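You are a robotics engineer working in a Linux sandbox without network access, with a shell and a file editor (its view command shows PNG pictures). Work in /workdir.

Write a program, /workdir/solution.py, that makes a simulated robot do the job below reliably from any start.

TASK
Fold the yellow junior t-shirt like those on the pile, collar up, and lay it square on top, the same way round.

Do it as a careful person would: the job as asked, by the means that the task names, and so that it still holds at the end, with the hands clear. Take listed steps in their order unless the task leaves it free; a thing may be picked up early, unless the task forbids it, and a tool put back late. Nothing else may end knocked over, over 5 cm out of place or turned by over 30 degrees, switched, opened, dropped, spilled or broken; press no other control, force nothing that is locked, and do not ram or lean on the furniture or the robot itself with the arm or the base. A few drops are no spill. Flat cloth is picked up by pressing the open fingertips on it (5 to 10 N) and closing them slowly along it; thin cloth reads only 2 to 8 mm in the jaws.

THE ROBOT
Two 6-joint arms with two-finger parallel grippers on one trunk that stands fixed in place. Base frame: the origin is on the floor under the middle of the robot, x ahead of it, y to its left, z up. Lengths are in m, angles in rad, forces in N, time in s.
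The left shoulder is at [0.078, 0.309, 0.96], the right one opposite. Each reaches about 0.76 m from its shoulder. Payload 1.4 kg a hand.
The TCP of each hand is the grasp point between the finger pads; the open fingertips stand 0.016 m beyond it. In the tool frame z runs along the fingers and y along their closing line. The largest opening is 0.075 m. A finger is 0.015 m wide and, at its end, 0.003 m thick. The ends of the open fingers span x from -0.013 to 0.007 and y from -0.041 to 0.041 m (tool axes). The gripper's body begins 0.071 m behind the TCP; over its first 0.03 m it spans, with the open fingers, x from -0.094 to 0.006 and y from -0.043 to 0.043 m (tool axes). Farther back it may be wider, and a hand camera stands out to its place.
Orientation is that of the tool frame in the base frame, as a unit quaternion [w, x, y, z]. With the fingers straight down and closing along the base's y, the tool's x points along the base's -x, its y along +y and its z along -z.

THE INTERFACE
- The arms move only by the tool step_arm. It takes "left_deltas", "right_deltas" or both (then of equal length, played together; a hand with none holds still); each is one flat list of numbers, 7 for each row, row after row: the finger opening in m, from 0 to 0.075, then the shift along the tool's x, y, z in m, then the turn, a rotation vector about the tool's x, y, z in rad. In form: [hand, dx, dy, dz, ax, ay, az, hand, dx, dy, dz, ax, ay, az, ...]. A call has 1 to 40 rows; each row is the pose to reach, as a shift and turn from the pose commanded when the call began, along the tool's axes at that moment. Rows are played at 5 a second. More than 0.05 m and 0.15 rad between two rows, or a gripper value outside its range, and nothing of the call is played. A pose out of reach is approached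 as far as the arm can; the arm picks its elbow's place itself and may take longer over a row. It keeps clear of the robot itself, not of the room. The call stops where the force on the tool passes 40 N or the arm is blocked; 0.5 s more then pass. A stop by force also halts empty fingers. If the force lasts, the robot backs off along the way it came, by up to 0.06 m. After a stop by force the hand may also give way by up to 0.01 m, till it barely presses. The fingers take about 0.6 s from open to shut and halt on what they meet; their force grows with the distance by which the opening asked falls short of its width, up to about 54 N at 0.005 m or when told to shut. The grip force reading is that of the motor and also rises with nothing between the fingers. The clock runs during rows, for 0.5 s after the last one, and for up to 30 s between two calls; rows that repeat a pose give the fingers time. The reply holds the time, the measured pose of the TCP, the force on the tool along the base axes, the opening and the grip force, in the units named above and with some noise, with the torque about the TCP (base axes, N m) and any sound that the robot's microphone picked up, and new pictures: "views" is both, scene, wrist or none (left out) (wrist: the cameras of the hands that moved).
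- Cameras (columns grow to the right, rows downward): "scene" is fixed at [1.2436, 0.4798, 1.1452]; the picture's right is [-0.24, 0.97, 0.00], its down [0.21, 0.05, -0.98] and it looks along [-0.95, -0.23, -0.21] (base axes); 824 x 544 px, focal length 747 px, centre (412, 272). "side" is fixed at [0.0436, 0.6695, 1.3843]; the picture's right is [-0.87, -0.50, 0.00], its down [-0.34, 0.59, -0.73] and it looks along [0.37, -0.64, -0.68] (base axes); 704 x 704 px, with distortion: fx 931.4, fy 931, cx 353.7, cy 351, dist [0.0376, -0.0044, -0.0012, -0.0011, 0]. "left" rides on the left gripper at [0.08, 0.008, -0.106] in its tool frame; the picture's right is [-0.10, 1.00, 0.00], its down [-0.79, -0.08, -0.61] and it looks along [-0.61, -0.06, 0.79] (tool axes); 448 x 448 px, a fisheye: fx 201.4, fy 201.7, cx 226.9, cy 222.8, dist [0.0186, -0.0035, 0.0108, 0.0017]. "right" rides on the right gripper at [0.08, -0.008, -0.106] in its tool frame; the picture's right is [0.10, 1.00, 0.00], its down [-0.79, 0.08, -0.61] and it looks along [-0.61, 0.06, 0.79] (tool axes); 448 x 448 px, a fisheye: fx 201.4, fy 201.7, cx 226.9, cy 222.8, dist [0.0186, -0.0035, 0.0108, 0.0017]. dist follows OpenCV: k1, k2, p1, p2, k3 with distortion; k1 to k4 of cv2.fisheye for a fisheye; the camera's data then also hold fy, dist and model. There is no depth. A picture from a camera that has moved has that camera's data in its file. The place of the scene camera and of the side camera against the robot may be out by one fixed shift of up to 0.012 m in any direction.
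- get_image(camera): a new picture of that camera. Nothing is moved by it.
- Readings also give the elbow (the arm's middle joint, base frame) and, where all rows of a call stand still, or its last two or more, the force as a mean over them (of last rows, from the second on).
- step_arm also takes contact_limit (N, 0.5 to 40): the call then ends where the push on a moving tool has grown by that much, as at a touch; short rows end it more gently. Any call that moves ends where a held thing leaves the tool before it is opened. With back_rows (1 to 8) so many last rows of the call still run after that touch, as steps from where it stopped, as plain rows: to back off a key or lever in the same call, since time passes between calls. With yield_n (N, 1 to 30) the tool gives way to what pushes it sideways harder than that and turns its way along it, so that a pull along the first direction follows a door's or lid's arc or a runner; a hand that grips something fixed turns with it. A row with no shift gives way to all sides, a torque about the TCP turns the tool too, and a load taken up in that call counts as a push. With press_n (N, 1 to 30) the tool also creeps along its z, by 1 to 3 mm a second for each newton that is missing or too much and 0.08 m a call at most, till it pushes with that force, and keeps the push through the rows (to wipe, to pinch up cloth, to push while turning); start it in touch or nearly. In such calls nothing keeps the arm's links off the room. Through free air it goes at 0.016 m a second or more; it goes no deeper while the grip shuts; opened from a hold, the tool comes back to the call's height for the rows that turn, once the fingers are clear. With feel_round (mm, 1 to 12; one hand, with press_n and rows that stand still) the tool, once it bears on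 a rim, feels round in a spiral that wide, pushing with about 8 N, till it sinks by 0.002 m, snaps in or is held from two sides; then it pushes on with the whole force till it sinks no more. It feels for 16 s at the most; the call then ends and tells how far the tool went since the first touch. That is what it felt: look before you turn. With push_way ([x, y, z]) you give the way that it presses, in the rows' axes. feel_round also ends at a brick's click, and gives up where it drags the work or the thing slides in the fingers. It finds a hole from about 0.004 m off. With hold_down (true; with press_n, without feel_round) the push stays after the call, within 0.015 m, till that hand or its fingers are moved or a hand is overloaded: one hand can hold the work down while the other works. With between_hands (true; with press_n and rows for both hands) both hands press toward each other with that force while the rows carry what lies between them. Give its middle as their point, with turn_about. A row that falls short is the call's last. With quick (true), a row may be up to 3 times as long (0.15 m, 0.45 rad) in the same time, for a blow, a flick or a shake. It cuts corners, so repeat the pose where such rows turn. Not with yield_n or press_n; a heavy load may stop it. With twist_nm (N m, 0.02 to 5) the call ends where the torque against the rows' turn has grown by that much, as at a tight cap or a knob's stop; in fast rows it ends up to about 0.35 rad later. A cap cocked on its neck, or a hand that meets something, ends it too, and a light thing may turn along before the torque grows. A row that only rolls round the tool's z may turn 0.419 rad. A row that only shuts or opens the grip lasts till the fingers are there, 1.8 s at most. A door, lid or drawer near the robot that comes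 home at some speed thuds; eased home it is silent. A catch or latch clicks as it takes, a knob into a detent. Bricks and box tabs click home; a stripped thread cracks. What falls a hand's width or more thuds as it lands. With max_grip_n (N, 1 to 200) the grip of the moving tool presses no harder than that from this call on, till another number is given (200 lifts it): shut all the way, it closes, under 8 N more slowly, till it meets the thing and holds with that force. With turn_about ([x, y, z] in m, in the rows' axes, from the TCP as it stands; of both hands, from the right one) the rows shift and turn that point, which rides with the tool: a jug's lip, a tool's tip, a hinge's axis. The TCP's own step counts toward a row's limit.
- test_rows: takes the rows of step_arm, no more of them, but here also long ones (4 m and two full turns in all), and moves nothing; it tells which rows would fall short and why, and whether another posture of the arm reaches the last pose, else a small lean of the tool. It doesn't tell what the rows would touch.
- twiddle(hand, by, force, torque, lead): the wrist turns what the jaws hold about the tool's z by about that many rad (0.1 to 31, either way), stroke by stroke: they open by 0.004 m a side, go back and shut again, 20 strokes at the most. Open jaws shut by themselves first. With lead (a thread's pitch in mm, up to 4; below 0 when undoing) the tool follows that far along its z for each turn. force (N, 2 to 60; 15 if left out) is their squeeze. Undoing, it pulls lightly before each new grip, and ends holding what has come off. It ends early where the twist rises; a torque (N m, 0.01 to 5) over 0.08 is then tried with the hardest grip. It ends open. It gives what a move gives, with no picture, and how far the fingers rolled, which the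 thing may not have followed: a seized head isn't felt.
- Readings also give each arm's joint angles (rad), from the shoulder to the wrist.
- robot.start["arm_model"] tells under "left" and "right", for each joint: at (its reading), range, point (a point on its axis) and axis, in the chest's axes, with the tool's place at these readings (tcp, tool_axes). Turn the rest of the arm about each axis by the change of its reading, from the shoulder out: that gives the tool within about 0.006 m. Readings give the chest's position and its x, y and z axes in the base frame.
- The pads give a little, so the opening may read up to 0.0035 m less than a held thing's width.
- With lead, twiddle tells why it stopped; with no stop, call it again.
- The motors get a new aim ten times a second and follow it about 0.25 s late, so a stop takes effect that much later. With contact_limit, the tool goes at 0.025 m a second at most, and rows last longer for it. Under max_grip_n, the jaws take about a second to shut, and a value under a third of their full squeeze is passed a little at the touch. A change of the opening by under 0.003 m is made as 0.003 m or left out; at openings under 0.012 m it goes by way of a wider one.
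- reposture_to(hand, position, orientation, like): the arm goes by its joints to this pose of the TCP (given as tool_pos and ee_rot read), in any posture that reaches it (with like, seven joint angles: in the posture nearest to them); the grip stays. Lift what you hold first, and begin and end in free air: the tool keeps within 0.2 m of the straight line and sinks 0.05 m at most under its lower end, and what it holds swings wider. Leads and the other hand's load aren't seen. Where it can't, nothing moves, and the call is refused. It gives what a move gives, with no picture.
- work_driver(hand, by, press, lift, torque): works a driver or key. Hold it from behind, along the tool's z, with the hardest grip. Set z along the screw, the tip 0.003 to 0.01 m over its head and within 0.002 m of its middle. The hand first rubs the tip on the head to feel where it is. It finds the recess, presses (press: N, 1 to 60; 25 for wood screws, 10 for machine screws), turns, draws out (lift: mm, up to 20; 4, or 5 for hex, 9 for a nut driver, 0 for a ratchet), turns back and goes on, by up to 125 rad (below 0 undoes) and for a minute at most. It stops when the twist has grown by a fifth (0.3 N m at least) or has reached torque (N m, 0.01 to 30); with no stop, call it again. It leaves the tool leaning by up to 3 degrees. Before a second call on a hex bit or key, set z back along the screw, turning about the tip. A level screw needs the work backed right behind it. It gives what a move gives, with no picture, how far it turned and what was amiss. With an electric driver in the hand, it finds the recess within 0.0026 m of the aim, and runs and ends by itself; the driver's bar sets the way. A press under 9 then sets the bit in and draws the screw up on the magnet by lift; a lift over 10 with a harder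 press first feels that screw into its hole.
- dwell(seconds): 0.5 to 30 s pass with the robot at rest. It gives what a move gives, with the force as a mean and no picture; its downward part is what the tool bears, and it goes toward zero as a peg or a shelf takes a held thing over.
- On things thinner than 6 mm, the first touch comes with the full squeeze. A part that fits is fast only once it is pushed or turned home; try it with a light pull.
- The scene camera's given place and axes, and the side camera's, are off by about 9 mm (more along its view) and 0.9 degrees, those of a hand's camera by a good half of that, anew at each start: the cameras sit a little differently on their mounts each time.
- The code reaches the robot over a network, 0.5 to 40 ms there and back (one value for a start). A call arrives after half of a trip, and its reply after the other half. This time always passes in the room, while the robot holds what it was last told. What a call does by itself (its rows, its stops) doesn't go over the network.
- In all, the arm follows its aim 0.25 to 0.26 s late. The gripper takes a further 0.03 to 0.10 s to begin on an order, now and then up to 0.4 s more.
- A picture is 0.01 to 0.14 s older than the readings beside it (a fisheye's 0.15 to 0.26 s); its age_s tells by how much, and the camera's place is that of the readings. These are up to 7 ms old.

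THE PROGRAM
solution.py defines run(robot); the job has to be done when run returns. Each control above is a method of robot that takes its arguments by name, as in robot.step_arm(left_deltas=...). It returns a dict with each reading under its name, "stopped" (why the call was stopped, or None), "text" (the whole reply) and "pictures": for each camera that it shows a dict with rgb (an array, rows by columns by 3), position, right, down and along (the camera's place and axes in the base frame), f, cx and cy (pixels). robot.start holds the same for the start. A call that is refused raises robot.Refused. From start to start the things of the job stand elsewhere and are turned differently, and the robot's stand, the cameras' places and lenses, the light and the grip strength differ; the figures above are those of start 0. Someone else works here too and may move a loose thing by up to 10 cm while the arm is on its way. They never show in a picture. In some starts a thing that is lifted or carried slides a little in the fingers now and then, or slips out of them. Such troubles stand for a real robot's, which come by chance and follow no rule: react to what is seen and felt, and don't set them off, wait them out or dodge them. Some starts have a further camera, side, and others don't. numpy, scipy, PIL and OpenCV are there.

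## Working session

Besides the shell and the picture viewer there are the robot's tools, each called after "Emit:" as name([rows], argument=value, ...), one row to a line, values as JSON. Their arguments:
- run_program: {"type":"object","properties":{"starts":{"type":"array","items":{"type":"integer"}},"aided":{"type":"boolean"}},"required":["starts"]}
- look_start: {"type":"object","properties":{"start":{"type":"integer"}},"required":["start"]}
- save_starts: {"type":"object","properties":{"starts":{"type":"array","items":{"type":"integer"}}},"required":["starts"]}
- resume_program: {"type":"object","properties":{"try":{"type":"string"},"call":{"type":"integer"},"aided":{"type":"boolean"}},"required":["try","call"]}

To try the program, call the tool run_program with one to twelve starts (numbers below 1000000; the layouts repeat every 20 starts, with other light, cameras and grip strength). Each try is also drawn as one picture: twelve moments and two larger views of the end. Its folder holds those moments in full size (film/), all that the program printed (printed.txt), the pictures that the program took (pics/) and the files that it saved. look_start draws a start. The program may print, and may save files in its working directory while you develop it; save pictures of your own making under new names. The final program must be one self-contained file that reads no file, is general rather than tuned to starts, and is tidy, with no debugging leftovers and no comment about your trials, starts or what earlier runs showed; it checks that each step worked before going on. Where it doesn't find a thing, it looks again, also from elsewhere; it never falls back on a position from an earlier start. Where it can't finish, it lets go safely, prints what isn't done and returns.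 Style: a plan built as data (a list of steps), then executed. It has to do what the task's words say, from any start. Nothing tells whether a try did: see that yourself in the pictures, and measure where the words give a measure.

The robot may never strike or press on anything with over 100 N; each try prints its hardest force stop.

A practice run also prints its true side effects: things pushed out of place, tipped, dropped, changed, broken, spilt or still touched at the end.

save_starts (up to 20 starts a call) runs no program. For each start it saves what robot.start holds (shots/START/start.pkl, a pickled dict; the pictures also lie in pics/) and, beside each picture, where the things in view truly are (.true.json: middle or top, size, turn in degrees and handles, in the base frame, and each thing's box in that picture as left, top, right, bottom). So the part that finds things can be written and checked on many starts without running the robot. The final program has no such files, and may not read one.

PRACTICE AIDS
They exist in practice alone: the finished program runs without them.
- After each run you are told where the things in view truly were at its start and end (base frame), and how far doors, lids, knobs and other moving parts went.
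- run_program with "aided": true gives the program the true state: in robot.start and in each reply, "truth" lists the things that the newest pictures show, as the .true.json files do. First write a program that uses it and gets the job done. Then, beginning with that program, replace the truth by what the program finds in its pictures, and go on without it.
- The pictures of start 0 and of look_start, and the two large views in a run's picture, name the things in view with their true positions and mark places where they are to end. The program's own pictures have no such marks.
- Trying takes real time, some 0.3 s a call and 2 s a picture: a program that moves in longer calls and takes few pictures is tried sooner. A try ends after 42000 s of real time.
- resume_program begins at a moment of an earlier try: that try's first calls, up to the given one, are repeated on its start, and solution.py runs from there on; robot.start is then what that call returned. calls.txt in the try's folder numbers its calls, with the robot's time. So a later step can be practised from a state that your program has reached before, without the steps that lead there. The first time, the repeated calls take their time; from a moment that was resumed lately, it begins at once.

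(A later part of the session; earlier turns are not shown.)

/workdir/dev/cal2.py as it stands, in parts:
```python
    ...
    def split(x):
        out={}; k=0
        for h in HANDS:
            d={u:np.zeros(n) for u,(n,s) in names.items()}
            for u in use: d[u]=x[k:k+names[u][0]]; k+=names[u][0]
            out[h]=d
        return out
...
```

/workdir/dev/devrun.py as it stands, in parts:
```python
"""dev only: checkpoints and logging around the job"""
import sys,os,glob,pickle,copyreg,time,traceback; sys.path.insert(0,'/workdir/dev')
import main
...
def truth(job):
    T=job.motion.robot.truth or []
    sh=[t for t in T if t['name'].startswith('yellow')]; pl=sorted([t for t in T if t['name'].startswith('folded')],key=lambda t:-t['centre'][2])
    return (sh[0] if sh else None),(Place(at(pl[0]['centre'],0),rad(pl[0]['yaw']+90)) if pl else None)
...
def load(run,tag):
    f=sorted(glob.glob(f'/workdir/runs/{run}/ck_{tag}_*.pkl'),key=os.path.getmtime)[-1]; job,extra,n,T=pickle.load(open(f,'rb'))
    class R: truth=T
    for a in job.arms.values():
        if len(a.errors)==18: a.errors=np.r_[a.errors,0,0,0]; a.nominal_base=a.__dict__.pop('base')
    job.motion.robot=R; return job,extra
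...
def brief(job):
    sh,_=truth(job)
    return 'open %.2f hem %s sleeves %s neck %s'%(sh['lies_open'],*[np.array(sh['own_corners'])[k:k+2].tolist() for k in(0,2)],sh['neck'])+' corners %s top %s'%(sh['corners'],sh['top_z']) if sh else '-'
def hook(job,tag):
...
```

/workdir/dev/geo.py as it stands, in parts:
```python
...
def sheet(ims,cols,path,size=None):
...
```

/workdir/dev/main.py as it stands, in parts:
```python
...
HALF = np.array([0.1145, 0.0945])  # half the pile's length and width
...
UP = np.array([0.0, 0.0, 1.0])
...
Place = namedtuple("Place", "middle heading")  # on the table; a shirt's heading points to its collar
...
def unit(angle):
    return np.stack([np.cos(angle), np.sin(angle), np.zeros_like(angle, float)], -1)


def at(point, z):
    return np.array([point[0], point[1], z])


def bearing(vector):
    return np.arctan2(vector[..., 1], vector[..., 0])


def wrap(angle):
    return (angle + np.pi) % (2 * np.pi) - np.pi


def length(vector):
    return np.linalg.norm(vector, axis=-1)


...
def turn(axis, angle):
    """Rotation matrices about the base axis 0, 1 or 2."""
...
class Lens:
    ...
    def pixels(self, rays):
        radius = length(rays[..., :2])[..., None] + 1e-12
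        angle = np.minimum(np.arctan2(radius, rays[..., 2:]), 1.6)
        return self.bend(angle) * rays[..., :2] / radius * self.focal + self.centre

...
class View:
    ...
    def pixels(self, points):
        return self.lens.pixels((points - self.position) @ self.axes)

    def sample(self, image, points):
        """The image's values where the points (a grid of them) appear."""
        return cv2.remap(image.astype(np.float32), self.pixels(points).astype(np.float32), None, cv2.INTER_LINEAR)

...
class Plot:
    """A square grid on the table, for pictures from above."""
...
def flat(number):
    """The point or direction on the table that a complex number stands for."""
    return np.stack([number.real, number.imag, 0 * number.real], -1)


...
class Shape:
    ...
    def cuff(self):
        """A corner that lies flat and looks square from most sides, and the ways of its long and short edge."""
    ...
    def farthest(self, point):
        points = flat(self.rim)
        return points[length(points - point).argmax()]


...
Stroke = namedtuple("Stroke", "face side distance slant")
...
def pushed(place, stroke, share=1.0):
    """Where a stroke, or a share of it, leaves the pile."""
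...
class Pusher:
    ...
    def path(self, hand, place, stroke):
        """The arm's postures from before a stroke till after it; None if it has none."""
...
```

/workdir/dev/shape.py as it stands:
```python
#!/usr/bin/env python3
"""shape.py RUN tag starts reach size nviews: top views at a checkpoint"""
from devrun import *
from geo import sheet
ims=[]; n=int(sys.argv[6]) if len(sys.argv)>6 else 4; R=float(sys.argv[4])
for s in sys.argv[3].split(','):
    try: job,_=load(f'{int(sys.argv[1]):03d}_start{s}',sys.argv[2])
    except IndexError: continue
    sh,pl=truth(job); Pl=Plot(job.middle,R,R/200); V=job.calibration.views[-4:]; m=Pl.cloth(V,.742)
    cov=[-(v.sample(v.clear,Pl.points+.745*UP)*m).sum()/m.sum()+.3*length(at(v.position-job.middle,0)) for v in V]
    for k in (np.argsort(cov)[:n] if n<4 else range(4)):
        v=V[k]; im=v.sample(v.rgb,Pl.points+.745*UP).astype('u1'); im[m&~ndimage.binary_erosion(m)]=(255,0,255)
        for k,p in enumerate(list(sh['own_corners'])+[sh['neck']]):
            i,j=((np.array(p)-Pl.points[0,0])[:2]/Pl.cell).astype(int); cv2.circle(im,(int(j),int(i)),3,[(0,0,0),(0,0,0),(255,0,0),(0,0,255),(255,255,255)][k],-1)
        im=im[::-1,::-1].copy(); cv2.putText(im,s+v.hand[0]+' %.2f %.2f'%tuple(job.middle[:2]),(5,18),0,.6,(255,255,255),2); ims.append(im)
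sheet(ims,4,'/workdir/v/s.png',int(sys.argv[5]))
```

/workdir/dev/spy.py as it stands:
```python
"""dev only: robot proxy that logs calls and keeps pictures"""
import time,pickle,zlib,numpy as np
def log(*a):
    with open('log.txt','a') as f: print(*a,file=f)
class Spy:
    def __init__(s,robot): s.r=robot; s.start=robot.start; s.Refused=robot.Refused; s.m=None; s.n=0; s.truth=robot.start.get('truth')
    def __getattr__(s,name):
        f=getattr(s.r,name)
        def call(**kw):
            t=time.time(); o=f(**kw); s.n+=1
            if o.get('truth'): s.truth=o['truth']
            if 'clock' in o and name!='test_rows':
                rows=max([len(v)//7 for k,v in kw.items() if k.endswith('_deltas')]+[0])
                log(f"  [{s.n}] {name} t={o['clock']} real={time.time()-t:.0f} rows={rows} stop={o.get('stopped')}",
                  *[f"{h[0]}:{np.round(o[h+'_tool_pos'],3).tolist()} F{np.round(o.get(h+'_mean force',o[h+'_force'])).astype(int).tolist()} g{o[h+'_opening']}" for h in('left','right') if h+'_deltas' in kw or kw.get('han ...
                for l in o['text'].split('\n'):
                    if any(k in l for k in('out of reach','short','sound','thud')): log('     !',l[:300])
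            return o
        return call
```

View /workdir/v/s.png

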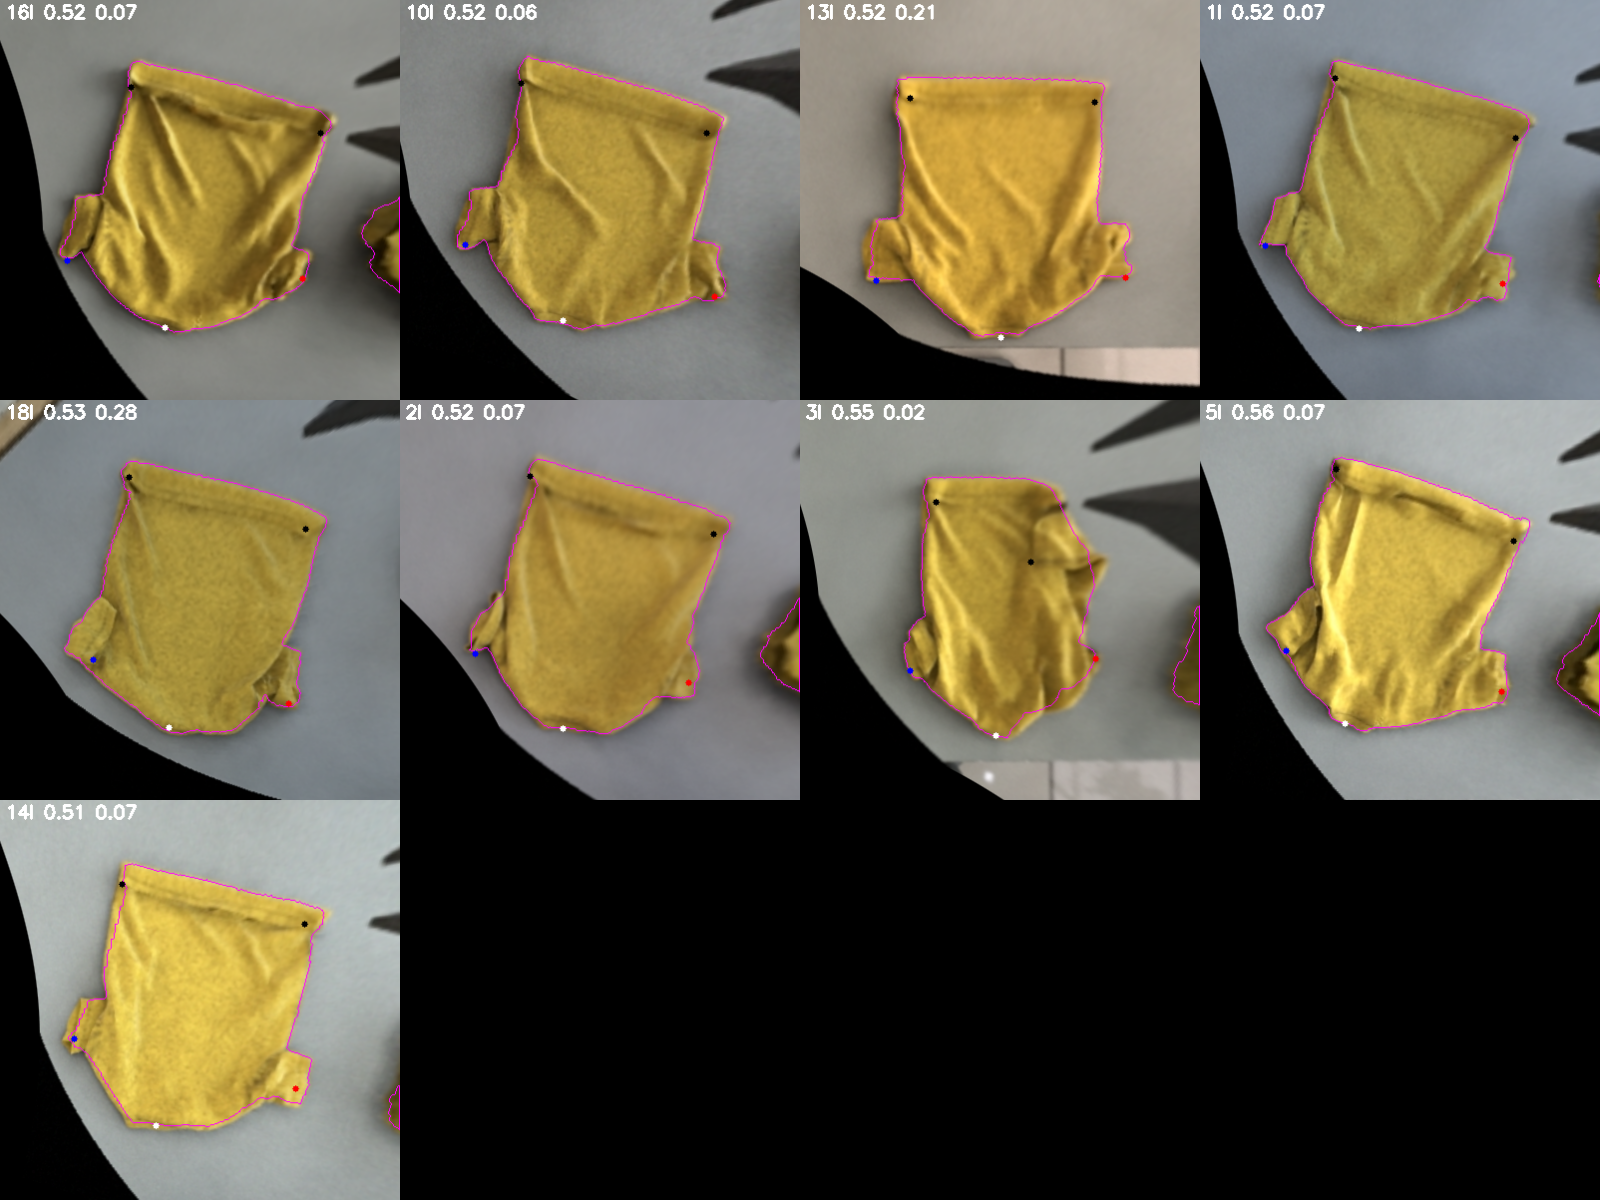

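```bash
cd /workdir && rm -f v/s.png; ls runs/067_start16/pics/*scene.png; python3 - <<'E'
import sys,glob; sys.path.insert(0,'/workdir/dev')
from geo import *
ims=[]
for s in (16,13,3,2):
  fs=[f for f in sorted(glob.glob(f'/workdir/runs/067_start{s}/pics/*scene.png')) if '000' not in f]
  for f in fs[-3:]:
    im=np.array(Image.open(f).convert('RGB')).copy(); cv2.putText(im,str(s),(5,25),0,.9,(255,0,255),2); ims.append(im)
sheet(ims,3,'/workdir/v/s.png',560)
E
sed -n '/fold_in_half/,$p' runs/067_start14/log.txt | cut -c1-160 | head -14
```

```text
runs/067_start16/pics/000_scene.png
runs/067_start16/pics/032_scene.png
runs/067_start16/pics/051_scene.png
runs/067_start16/pics/119_scene.png
>> fold_in_half
  [77] step_arm t=254.8 real=4 rows=15 stop=None l:[0.528, 0.181, 1.057] F[1, 0, -1] g0.0148 r:[0.421, -0.022, 1.086] F[-5, -4, -5] g0.0148
  [78] step_arm t=257.2 real=3 rows=8 stop=None l:[0.466, 0.123, 1.061] F[4, -2, 2] g0.0148 r:[0.519, -0.062, 1.036] F[3, 2, 1] g0.0148
  truth open 0.74 hem [[0.69, 0.192, 0.751], [0.63, -0.082, 0.757]] sleeves [[0.382, -0.068, 0.742], [0.457, 0.265, 0.741]] neck [0.327, 0.141, 0.748] corners [
== CK shoulders call 78 t=257.2
  [79] step_arm t=261.7 real=3 rows=11 stop=None l:[0.438, 0.213, 0.912] F[0, -1, 2] g0.0349 r:[0.371, 0.014, 0.911] F[0, 0, 1] g0.0346
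  [80] step_arm t=263.6 real=4 rows=7 stop=None l:[0.439, 0.213, 0.79] F[1, -1, 1] g0.0349 r:[0.373, 0.018, 0.794] F[1, 1, 1] g0.0346
  [81] step_arm t=264.7 real=12 rows=3 stop=None l:[0.439, 0.212, 0.761] F[0, -1, 4] g0.0349 r:[0.371, 0.018, 0.761] F[1, 1, 4] g0.0346
  [82] step_arm t=265.5 real=13 rows=1 stop=None r:[0.372, 0.019, 0.76] F[-1, -1, 6] g0.0346
  [83] step_arm t=268.6 real=66 rows=8 stop=None l:[0.442, 0.212, 0.76] F[0, 0, 8] g0.0007 r:[0.368, 0.019, 0.759] F[-2, -2, 9] g0.0043
>> FAILED Setback('the left hand holds too little cloth') in fold_in_half
    self.hang_and_lay(*self.shirt.shoulders(self.heading), SHOULDERS, IN_HALF, self.half_site)
    ~~~~~~~~~~~~~~~~~^^^^^^^^^^^^^^^^^^^^^^^^^^^^^^^^^^^^^^^^^^^^^^^^^^^^^^^^^^^^^^^^^^^^^^^^^
  File "/workdir/dev/main.py", line 1299, in hang_and_lay
```

View /workdir/v/s.png

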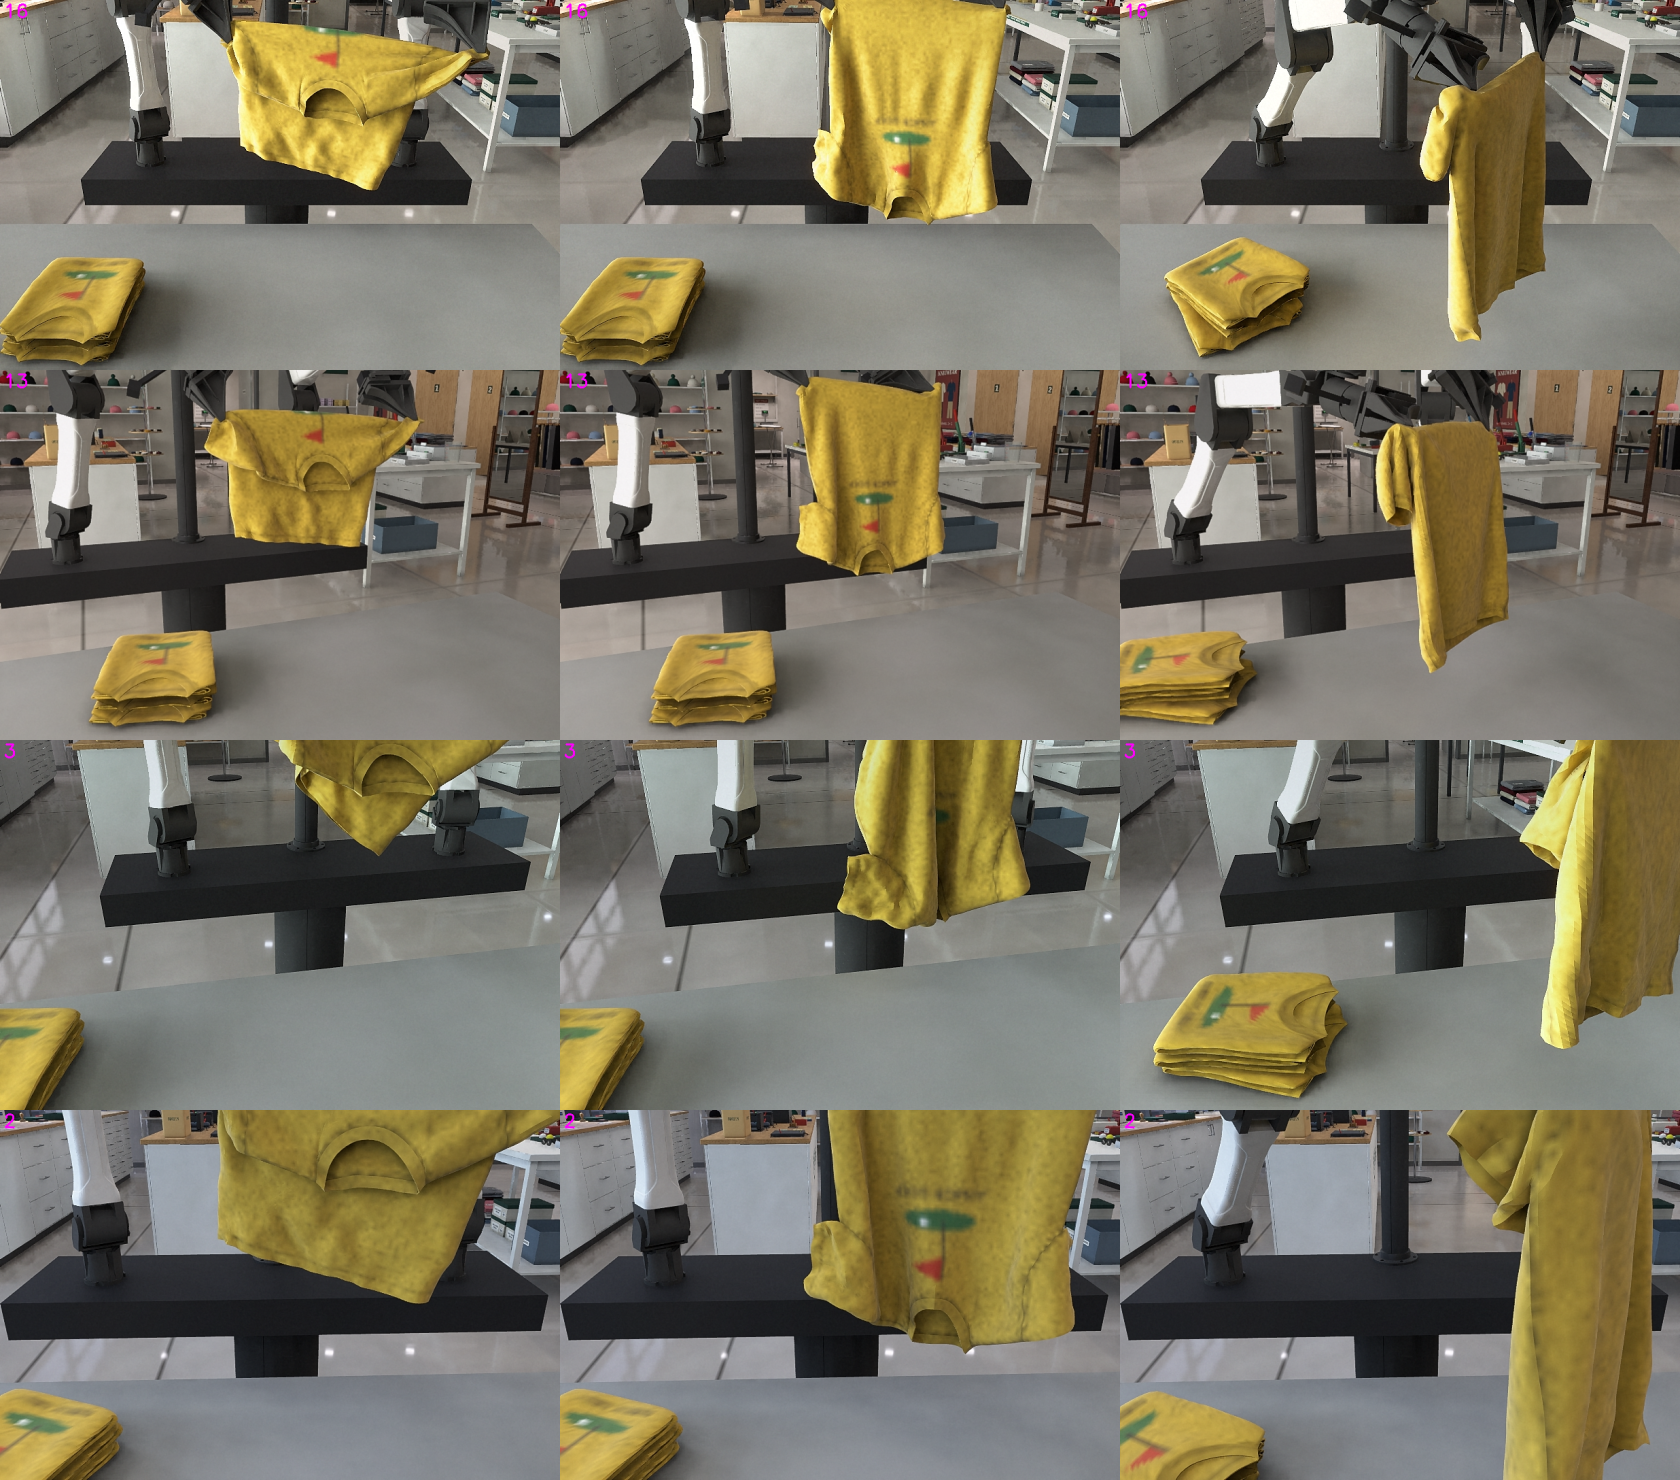

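```bash
cd /workdir/dev && cat > strokes.py <<'E'
#!/usr/bin/env python3
"""strokes.py RUN starts: planned against true pile strokes"""
import sys,re,glob; sys.path.insert(0,'/workdir/dev')
from devrun import *
num=r'-?\d+\.?\d*(?:e-?\d+)?'
for s in sys.argv[2].split(','):
    T=open(f'/workdir/runs/{int(sys.argv[1]):03d}_start{s}/log.txt').read().replace('np.float64','').replace('np.int64','').split('\n'); last=None; calls=[]
    for l in T:
        if l.startswith('  ['): calls.append(l)
        if l.startswith('   stroke'):
            v=list(map(float,re.findall(num,l))); h=l.split()[1]; st=v[:4]; c=calls[-2]
        tr=re.findall(r'\((%s) (%s) (%s)\)'%(num,num,num),l)
        if (l.startswith('  pile') or l.startswith('  truth')) and len(tr)==4:
            now=np.array(tr,float)
            if l.startswith('  pile') and last is not None:
                way=rad(last[3,2])+st[0]*np.pi/2; d=now[1:]-last[1:]
                tip=last[3,:2]-HALF[int(st[0])%2]*unit(way)[:2]+st[1]*unit(way+np.pi/2)[:2]; off=tip-[.06,.3 if h=='left' else -.3]
                pl=np.degrees(pushed(Place(np.zeros(3),0.),Stroke(*map(np.array,(int(st[0]),*st[1:])))).heading)
                print(s,h[0],'f%d s%+.3f d%.3f sl%+.1f'%tuple(st),'r %.2f a %3.0f'%(length(off),np.degrees(abs(wrap(way-bearing(off))))),'| top %.3f %3.0f bottom %.3f %3.0f plan %3.0f'%(d[0,:2]@unit(way)[:2],d[0,2],d[2,:2]@unit(way)[:2],d[2,2],pl),'SHEAR' if abs(d[0,2]-d[2,2])>2.5 or length(d[0,:2]-d[2,:2])>.008 else '')
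            last=now
E
python3 strokes.py 67 16,10,13,1,18,14,2,3,5,6 | awk '{print}' | cut -c1-110
```

```text
16 l f3 s-0.044 d0.024 sl-0.2 r 0.68 a  41 | top 0.017   9 bottom 0.009   8 plan  13 SHEAR
16 r f1 s-0.067 d0.096 sl+0.2 r 0.52 a 109 | top 0.068  38 bottom 0.050  27 plan  40 SHEAR
16 r f1 s-0.044 d0.024 sl-0.2 r 0.49 a 128 | top 0.015   4 bottom 0.018   5 plan  13 
16 r f2 s-0.046 d0.012 sl-0.2 r 0.47 a 159 | top 0.001   2 bottom 0.000   0 plan   7 
16 l f2 s-0.046 d0.012 sl-0.2 r 0.67 a  98 | top 0.000   0 bottom 0.000   0 plan   7 
16 r f2 s-0.046 d0.012 sl-0.2 r 0.47 a 159 | top 0.001   0 bottom 0.000   0 plan   7 
16 l f3 s-0.033 d0.012 sl-0.2 r 0.62 a   5 | top 0.006   2 bottom 0.001   1 plan   5 
10 l f3 s-0.067 d0.060 sl-0.2 r 0.61 a  34 | top 0.061  45 bottom 0.058  43 plan  44 
10 r f2 s-0.046 d0.060 sl-0.2 r 0.44 a 144 | top 0.041  19 bottom 0.039  20 plan  36 
10 r f2 s-0.046 d0.024 sl-0.2 r 0.38 a 122 | top 0.009  -1 bottom 0.011  -1 plan  14 
10 r f2 s-0.039 d0.036 sl-0.2 r 0.39 a 120 | top 0.029  17 bottom 0.023  17 plan  19 SHEAR
10 r f0 s-0.031 d0.084 sl+0.2 r 0.44 a 113 | top 0.072  11 bottom 0.072  12 plan   6 
10 r f0 s+0.046 d0.012 sl+0.2 r 0.35 a 120 | top 0.008  -3 bottom 0.008  -4 plan  -7 
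13 l f3 s-0.011 d0.060 sl-0.2 r 0.59 a  66 | top 0.050   7 bottom 0.048   7 plan  16 
13 r f1 s-0.067 d0.072 sl+0.2 r 0.49 a  84 | top 0.052  33 bottom 0.051  22 plan  30 SHEAR
13 l f3 s-0.067 d0.036 sl-0.2 r 0.52 a  28 | top 0.036  22 bottom 0.039  21 plan  27 
13 r f3 s-0.067 d0.012 sl-0.2 r 0.37 a  78 | top 0.008   3 bottom 0.007   3 plan   9 
13 l f2 s-0.031 d0.060 sl-0.2 r 0.66 a 105 | top 0.040  15 bottom 0.029  12 plan  28 SHEAR
13 l f2 s+0.008 d0.096 sl-0.2 r 0.68 a  90 | top 0.090  19 bottom 0.087  19 plan  13 
13 l f2 s+0.046 d0.012 sl-0.2 r 0.70 a  64 | top 0.003  -1 bottom 0.003  -2 plan  -2 
13 l f2 s+0.046 d0.012 sl-0.2 r 0.71 a  66 | top 0.003  -2 bottom 0.004  -1 plan  -2 
1 r f1 s+0.011 d0.072 sl+0.0 r 0.49 a 127 | top 0.058 -10 bottom 0.052 -10 plan  -7 
1 r f1 s-0.055 d0.072 sl+0.2 r 0.51 a 110 | top 0.055  23 bottom 0.063  25 plan  23 SHEAR
1 r f1 s-0.044 d0.060 sl+0.0 r 0.49 a 125 | top 0.043  20 bottom 0.040  18 plan  23 
1 r f0 s-0.046 d0.036 sl+0.0 r 0.34 a  59 | top 0.031  15 bottom 0.027  14 plan  15 
1 l f2 s-0.039 d0.048 sl-0.2 r 0.65 a  81 | top 0.026   3 bottom 0.026   3 plan  26 
1 r f2 s-0.046 d0.036 sl-0.2 r 0.43 a 138 | top 0.021   8 bottom 0.020   7 plan  22 
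1 r f2 s-0.023 d0.036 sl-0.2 r 0.43 a 127 | top 0.030  11 bottom 0.026  12 plan  14 
1 r f0 s-0.031 d0.048 sl+0.2 r 0.43 a 100 | top 0.041  10 bottom 0.042  10 plan   3 
18 l f2 s-0.046 d0.048 sl-0.2 r 0.66 a  83 | top 0.038  15 bottom 0.033  12 plan  29 SHEAR
18 r f0 s-0.046 d0.060 sl+0.2 r 0.61 a  79 | top 0.048  15 bottom 0.038  11 plan  12 SHEAR
18 r f0 s+0.046 d0.048 sl+0.2 r 0.54 a  85 | top 0.044 -23 bottom 0.042 -22 plan -29 
18 l f2 s+0.023 d0.096 sl-0.2 r 0.70 a  86 | top 0.078   0 bottom 0.074  -2 plan  -0 
18 l f2 s+0.000 d0.024 sl+0.0 r 0.69 a  82 | top 0.004   0 bottom 0.005   0 plan   0 
18 l f2 s-0.008 d0.012 sl+0.2 r 0.68 a  81 | top 0.001   0 bottom 0.001   0 plan  -2 
18 l f2 s-0.008 d0.012 sl+0.2 r 0.68 a  81 | top 0.001  -1 bottom 0.001   0 plan  -2 
14 r f3 s+0.033 d0.036 sl+0.2 r 0.25 a  74 | top 0.039 -12 bottom 0.038 -13 plan -16 
14 r f1 s+0.033 d0.096 sl-0.2 r 0.33 a 139 | top 0.077 -12 bottom 0.074 -12 plan -12 
14 r f1 s-0.011 d0.084 sl-0.2 r 0.31 a 111 | top 0.068  25 bottom 0.080  26 plan  22 SHEAR
14 l f3 s-0.033 d0.096 sl+0.2 r 0.57 a  11 | top 0.090  19 bottom 0.099  20 plan  12 SHEAR
14 r f1 s-0.067 d0.036 sl-0.2 r 0.45 a 140 | top 0.033  23 bottom 0.040  23 plan  27 
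14 r f0 s-0.023 d0.060 sl+0.0 r 0.31 a  89 | top 0.051  16 bottom 0.049  14 plan  12 
2 r f3 s-0.067 d0.048 sl-0.2 r 0.37 a 129 | top 0.041  30 bottom 0.036  29 plan  36 
2 r f1 s-0.067 d0.060 sl-0.2 r 0.47 a 113 | top 0.051  34 bottom 0.039  28 plan  44 SHEAR
2 r f0 s-0.046 d0.036 sl-0.2 r 0.32 a  55 | top 0.034  19 bottom 0.037  20 plan  22 
3 r f1 s+0.033 d0.036 sl+0.2 r 0.52 a 116 | top 0.030 -13 bottom 0.038 -14 plan -16 SHEAR
3 r f3 s+0.033 d0.096 sl-0.2 r 0.56 a 103 | top 0.078 -17 bottom 0.071 -14 plan -12 SHEAR
3 r f1 s-0.055 d0.096 sl+0.2 r 0.54 a  92 | top 0.074  37 bottom 0.073  35 plan  30 
3 r f1 s+0.044 d0.012 sl+0.2 r 0.49 a 120 | top 0.006  -3 bottom 0.003  -3 plan  -7 
3 r f1 s-0.011 d0.036 sl+0.2 r 0.53 a 114 | top 0.019   2 bottom 0.021   3 plan  -2 
3 r f1 s-0.022 d0.072 sl+0.2 r 0.54 a 114 | top 0.059   2 bottom 0.053   2 plan   2 
3 r f1 s-0.044 d0.060 sl+0.2 r 0.54 a 110 | top 0.052  18 bottom 0.064  17 plan  13 SHEAR
3 r f1 s-0.022 d0.096 sl+0.2 r 0.50 a 119 | top 0.085   3 bottom 0.083   4 plan   3 
3 r f1 s-0.033 d0.024 sl+0.2 r 0.47 a 114 | top 0.017   8 bottom 0.012   8 plan   3 
3 r f3 s-0.067 d0.036 sl-0.2 r 0.32 a  82 | top 0.032  22 bottom 0.027  23 plan  27 
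3 l f2 s-0.046 d0.084 sl+0.0 r 0.66 a  86 | top 0.069  25 bottom 0.054  18 plan  34 SHEAR
3 r f2 s-0.046 d0.012 sl-0.2 r 0.40 a 126 | top 0.017   1 bottom 0.017   1 plan   7 
3 r f0 s-0.046 d0.024 sl+0.2 r 0.43 a  92 | top 0.016   4 bottom 0.009   2 plan   5 SHEAR
5 r f1 s-0.044 d0.096 sl+0.0 r 0.49 a 116 | top 0.072  33 bottom 0.067  34 plan  37 
5 l f2 s-0.046 d0.012 sl-0.2 r 0.64 a  88 | top 0.001   0 bottom 0.001   0 plan   7 
5 l f2 s-0.046 d0.012 sl-0.2 r 0.64 a  88 | top 0.000   0 bottom 0.000   0 plan   7 
5 l f2 s-0.046 d0.012 sl-0.2 r 0.64 a  88 | top 0.000   0 bottom 0.001   1 plan   7 
5 l f2 s-0.046 d0.012 sl-0.2 r 0.64 a  87 | top 0.001   1 bottom 0.000   0 plan   7 
5 l f2 s-0.046 d0.012 sl-0.2 r 0.64 a  87 | top 0.000   0 bottom 0.000   0 plan   7 
5 r f0 s-0.046 d0.012 sl-0.2 r 0.35 a  62 | top 0.012   6 bottom 0.009   5 plan   7 
5 l f2 s-0.046 d0.012 sl-0.2 r 0.63 a  82 | top 0.002   0 bottom 0.002   0 plan   7 
5 l f2 s-0.046 d0.012 sl-0.2 r 0.63 a  82 | top 0.000   0 bottom 0.000   0 plan   7 
5 r f2 s-0.046 d0.012 sl-0.2 r 0.44 a 147 | top 0.004   1 bottom 0.003   0 plan   7 
6 l f3 s+0.067 d0.036 sl-0.2 r 0.68 a  45 | top 0.033 -10 bottom 0.009  -6 plan -15 SHEAR
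6 l f3 s+0.033 d0.012 sl-0.2 r 0.67 a  48 | top 0.006  -2 bottom 0.005  -2 plan  -1 
6 r f1 s+0.067 d0.024 sl+0.2 r 0.64 a  96 | top 0.018 -13 bottom 0.013 -10 plan -18 SHEAR
6 l f3 s+0.011 d0.060 sl-0.2 r 0.66 a  60 | top 0.043  -7 bottom 0.032  -4 plan   4 SHEAR
6 l f3 s-0.011 d0.036 sl-0.2 r 0.66 a  61 | top 0.017   1 bottom 0.008   1 plan   9 SHEAR
6 r f1 s-0.011 d0.048 sl+0.2 r 0.69 a  85 | top 0.036  -2 bottom 0.014   0 plan  -3 SHEAR
6 l f3 s+0.000 d0.072 sl-0.2 r 0.66 a  61 | top 0.058   0 bottom 0.040   1 plan  12 SHEAR
6 r f1 s-0.022 d0.072 sl+0.2 r 0.69 a  88 | top 0.058   3 bottom 0.030   0 plan   2 SHEAR
6 l f3 s+0.011 d0.084 sl-0.2 r 0.67 a  59 | top 0.075  -5 bottom 0.032  -2 plan   6 SHEAR
6 r f1 s-0.022 d0.084 sl+0.2 r 0.68 a  86 | top 0.070   3 bottom 0.029   0 plan   2 SHEAR
6 l f3 s+0.011 d0.096 sl-0.2 r 0.67 a  61 | top 0.084  -2 bottom 0.037  -1 plan   7 SHEAR
6 r f1 s-0.022 d0.072 sl+0.2 r 0.67 a  85 | top 0.064   2 bottom 0.016   0 plan   2 SHEAR
6 l f3 s+0.000 d0.072 sl-0.2 r 0.66 a  59 | top 0.059  10 bottom 0.050   9 plan  12 SHEAR
6 r f1 s+0.011 d0.072 sl+0.2 r 0.64 a  97 | top 0.055 -21 bottom 0.042 -21 plan -19 SHEAR
6 l f3 s-0.022 d0.072 sl-0.2 r 0.66 a  71 | top 0.063  21 bottom 0.047  20 plan  26 SHEAR
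6 r f1 s+0.011 d0.072 sl+0.2 r 0.63 a  97 | top 0.056 -20 bottom 0.038 -19 plan -19 SHEAR
6 l f3 s+0.000 d0.096 sl-0.2 r 0.68 a  70 | top 0.079  12 bottom 0.050  11 plan  16 SHEAR
6 r f1 s-0.033 d0.084 sl+0.2 r 0.65 a  89 | top 0.077  11 bottom 0.048   4 plan  10 SHEAR
```

```bash
cd /workdir
for r in 066_start{16,10,13,7,1,18,14,6} 067_start{16,10,13,1,18,14,6,2,3,5}; do echo -n "$r: "; sed -n '/CK heap/,/CK hem/p' runs/$r/log.txt | grep -B1 -m1 "width" | head -1 | grep -o "g0[.0-9]*" | tr '\n' ' '; sed -n '/CK heap/,/CK hem/p' runs/$r/log.txt | grep width | tail -1 | tr '\n' ' ';  sed -n '/CK heap/,/CK hem/p' runs/$r/log.txt | grep truth | tail -1 | cut -c1-18; done
rm -f v/s.png && cd dev && python3 shape.py 67 hem 16,10,13,1,18,14,6,2,3,5 .28 400 1
```

```text
066_start16: g0.0034 g0.0048    width 0.431 tension 0.026   truth open 0.56 
066_start10: g0.0036 g0.0045    width 0.432 tension 0.021   truth open 0.61 
066_start13: g0.0032 g0.0029    width 0.435 tension 0.025   truth open 0.57 
066_start7: g0.0038 g0.0056    width 0.429 tension 0.032   truth open 0.40 
066_start1: g0.0037 g0.005    width 0.484 tension 0.037   truth open 0.62 
066_start18: g0.003 g0.0056    width 0.482 tension 0.044   truth open 0.58 
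066_start14: g0.0029 g0.0054    width 0.433 tension 0.025   truth open 0.54 
066_start6: g0.0034 g0.0048    width 0.431 tension 0.024   truth open 0.58 
067_start16: g0.0034 g0.0044    width 0.433 tension 0.024   truth open 0.57 
067_start10: g0.0033 g0.0048    width 0.432 tension 0.022   truth open 0.59 
067_start13: g0.0035 g0.0032    width 0.433 tension 0.027   truth open 0.58 
067_start1: g0.0037 g0.0043    width 0.433 tension 0.022   truth open 0.59 
067_start18: g0.0038 g0.005    width 0.435 tension 0.022   truth open 0.58 
067_start14: g0.0032 g0.0054    width 0.434 tension 0.022   truth open 0.56 
067_start6: g0.0034 g0.0042    width 0.432 tension 0.026   truth open 0.59 
067_start2: g0.0036 g0.0048    width 0.433 tension 0.022   truth open 0.57 
067_start3: g0.0034 g0.0057    width 0.435 tension 0.037   truth open 0.38 
067_start5: g0.0036 g0.0049    width 0.481 tension 0.045   truth open 0.60 
```

View /workdir/v/s.png

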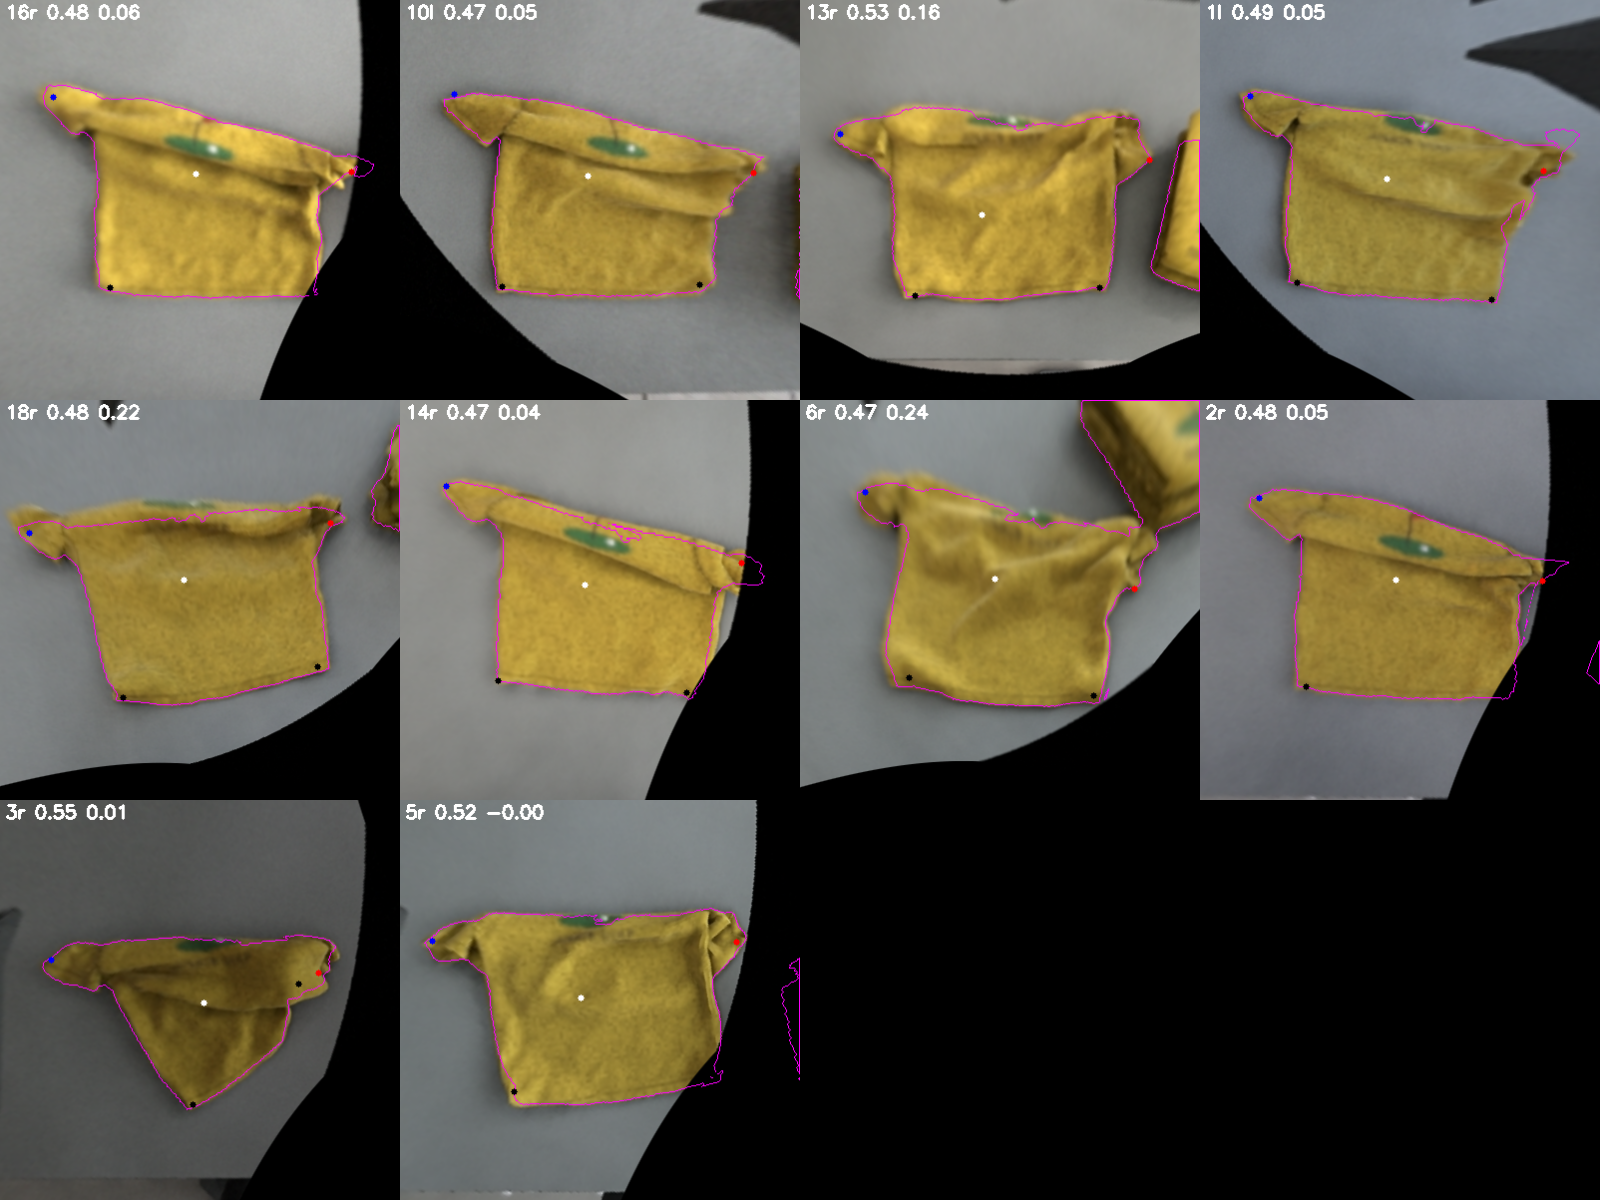

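```bash
cd /workdir/dev && rm -f ../v/s.png && cat > heap.py <<'E'
#!/usr/bin/env python3
"""heap.py run_start...: heap with planned pinches, in the frame of the two grips"""
from devrun import *
from geo import sheet
ims=[]
for r in sys.argv[1:]:
    job,_=load(r,'heap'); sh,_=truth(job); S=job.shirt
    corner,along,inward=S.cuff(); far=S.farthest(corner); spots=corner+.03*along+.017*inward, far+.018*(corner-far)/length(corner-far)
    oc=np.array(sh['own_corners']); c=(oc[2]+oc[3])/2; a=bearing(oc[3]-oc[2])-np.pi/2; Rm=turn(2,a)
    Pl=Plot(np.zeros(3),.14,.0005); pts=at(c,0)+Pl.points@Rm.T
    V=job.calibration.views[-4:]; v=min(V,key=lambda v:length(v.position-at(oc[2],.74))+10*(v.sample(v.clear,oc[2][None,None])[0,0]<.5))
    im=v.sample(v.rgb,pts+.748*UP).astype('u1')
    def px(p): i,j=((((np.array(p)-c)@Rm)[:2]+.14)/.0005).astype(int); return int(j),int(i)
    for p in flat(S.rim): cv2.circle(im,px(p),1,(255,0,255),-1)
    for k,p in enumerate(list(oc)+[sh['neck']]): cv2.circle(im,px(p),4,[(0,0,0),(0,0,0),(255,0,0),(0,0,255),(255,255,255)][k],-1)
    ac=np.cross(UP,spots[0]-spots[1]); ac/=length(ac)
    for p in spots: cv2.line(im,px(p-.025*ac),px(p+.025*ac),(0,255,255),2)
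    print(r,[((p-c)@Rm)[:2] for p in spots],((oc-c)@Rm)[:,:2].tolist() if 0 else '')
    im=im[::-1,::-1].copy(); cv2.putText(im,r,(5,18),0,.6,(255,255,255),2); ims.append(im)
sheet(ims,3,'/workdir/v/s.png',540)
E
python3 heap.py 067_start13 067_start3 066_start7 067_start16 067_start6 067_start14
```

```text
067_start13 [array([-0.024,  0.088]), array([-0.002, -0.093])] 
067_start3 [array([-0.023,  0.09 ]), array([-0.002, -0.094])] 
066_start7 [array([-0.027,  0.091]), array([-0.005, -0.087])] 
067_start16 [array([-0.022,  0.091]), array([-0.003, -0.091])] 
067_start6 [array([-0.026,  0.091]), array([-0.008, -0.09 ])] 
067_start14 [array([-0.026,  0.092]), array([-0.003, -0.09 ])] 
```

View /workdir/v/s.png

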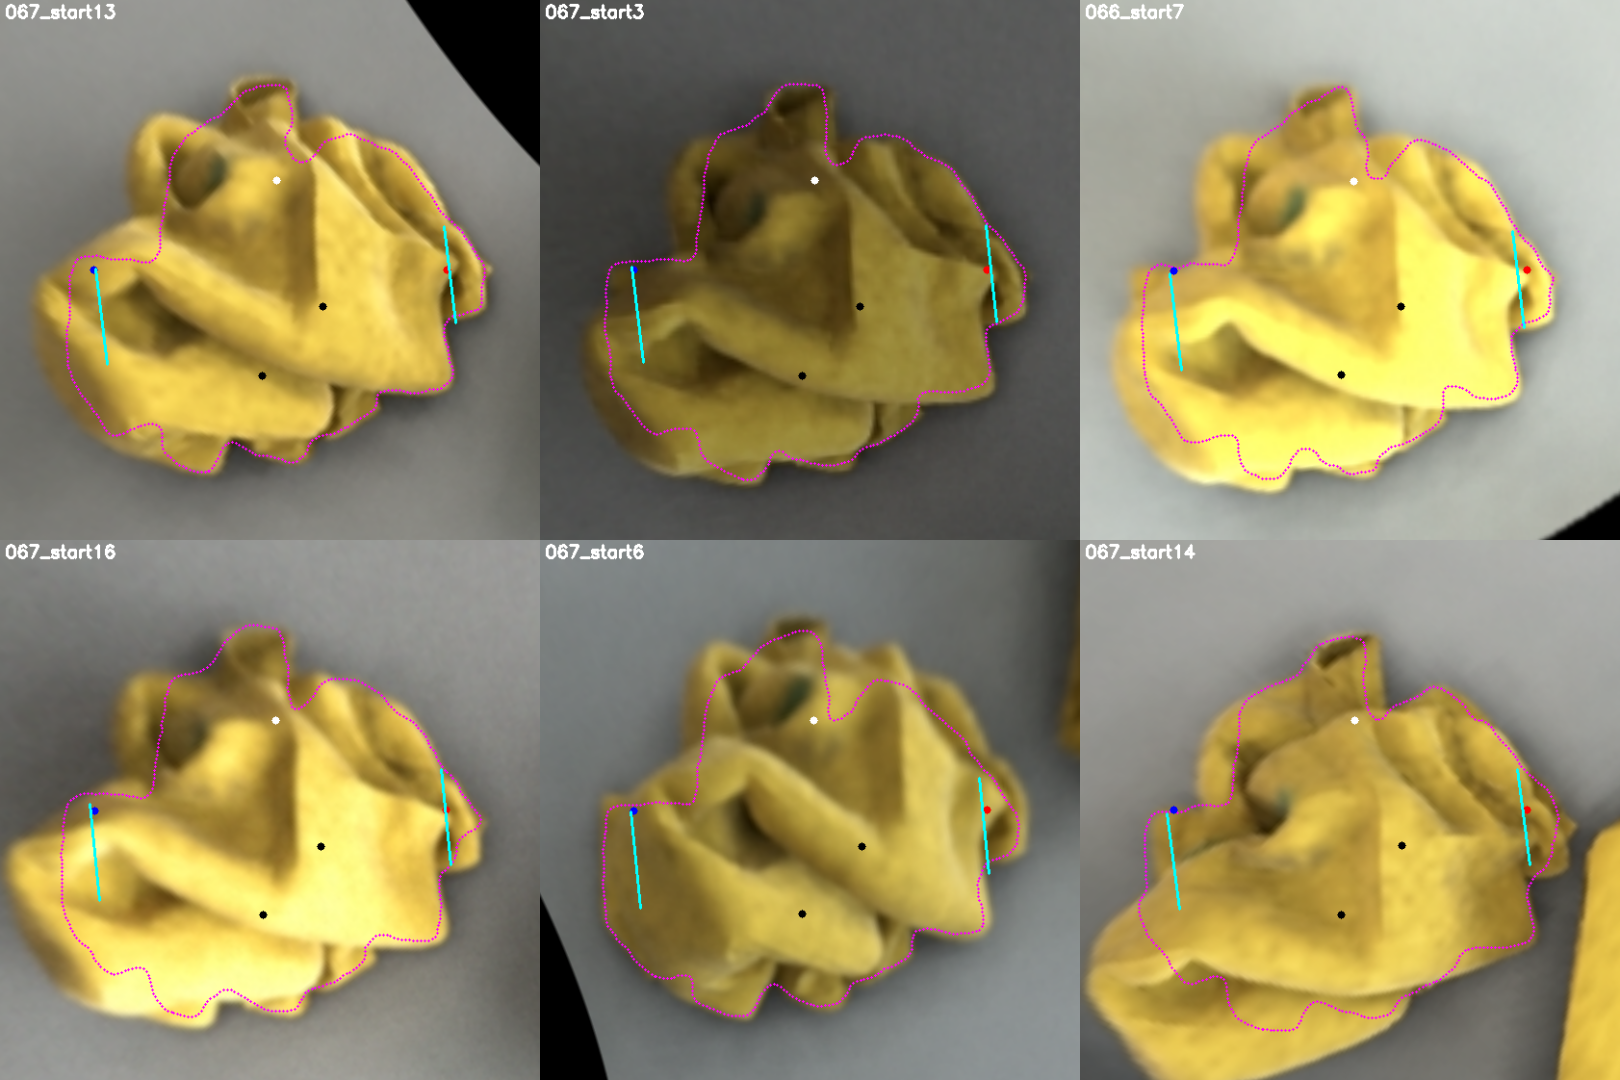

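```bash
cd /workdir/dev && rm -f ../v/s.png && cat > /tmp/s0.py <<'E'
import sys; sys.path.insert(0,'/workdir/dev')
from devrun import *
from geo import sheet
ims=[]
for r in ('067_start13','067_start16','067_start2','067_start10'):
    job,_=load(r,'heap'); sh,_=truth(job); S=job.shirt
    corner,along,inward=S.cuff(); far=S.farthest(corner); d=(corner-far)/length(corner-far); sp=far+.018*d
    for v in job.calibration.views[-4:]:
        if v.hand!='right': continue
        K=8; c=v.pixels(at(sp,.745)); x,y=(c-32).astype(int); im=cv2.resize(v.rgb[max(y,0):y+64,max(x,0):x+64],None,fx=K,fy=K,interpolation=cv2.INTER_CUBIC)
        px=lambda p:tuple(((v.pixels(at(p,.742))-[x,y]+.5)*K).astype(int).tolist())
        ac=np.cross(UP,d); cv2.line(im,px(sp-.025*ac),px(sp+.025*ac),(0,255,255),1); cv2.circle(im,px(far),3,(255,0,255),-1); cv2.circle(im,px(sh['own_corners'][2]),3,(255,0,0),-1)
        ims.append(im)
sheet(ims,4,'/workdir/v/s.png',420)
E
python3 /tmp/s0.py
```

```text
(no output)
```

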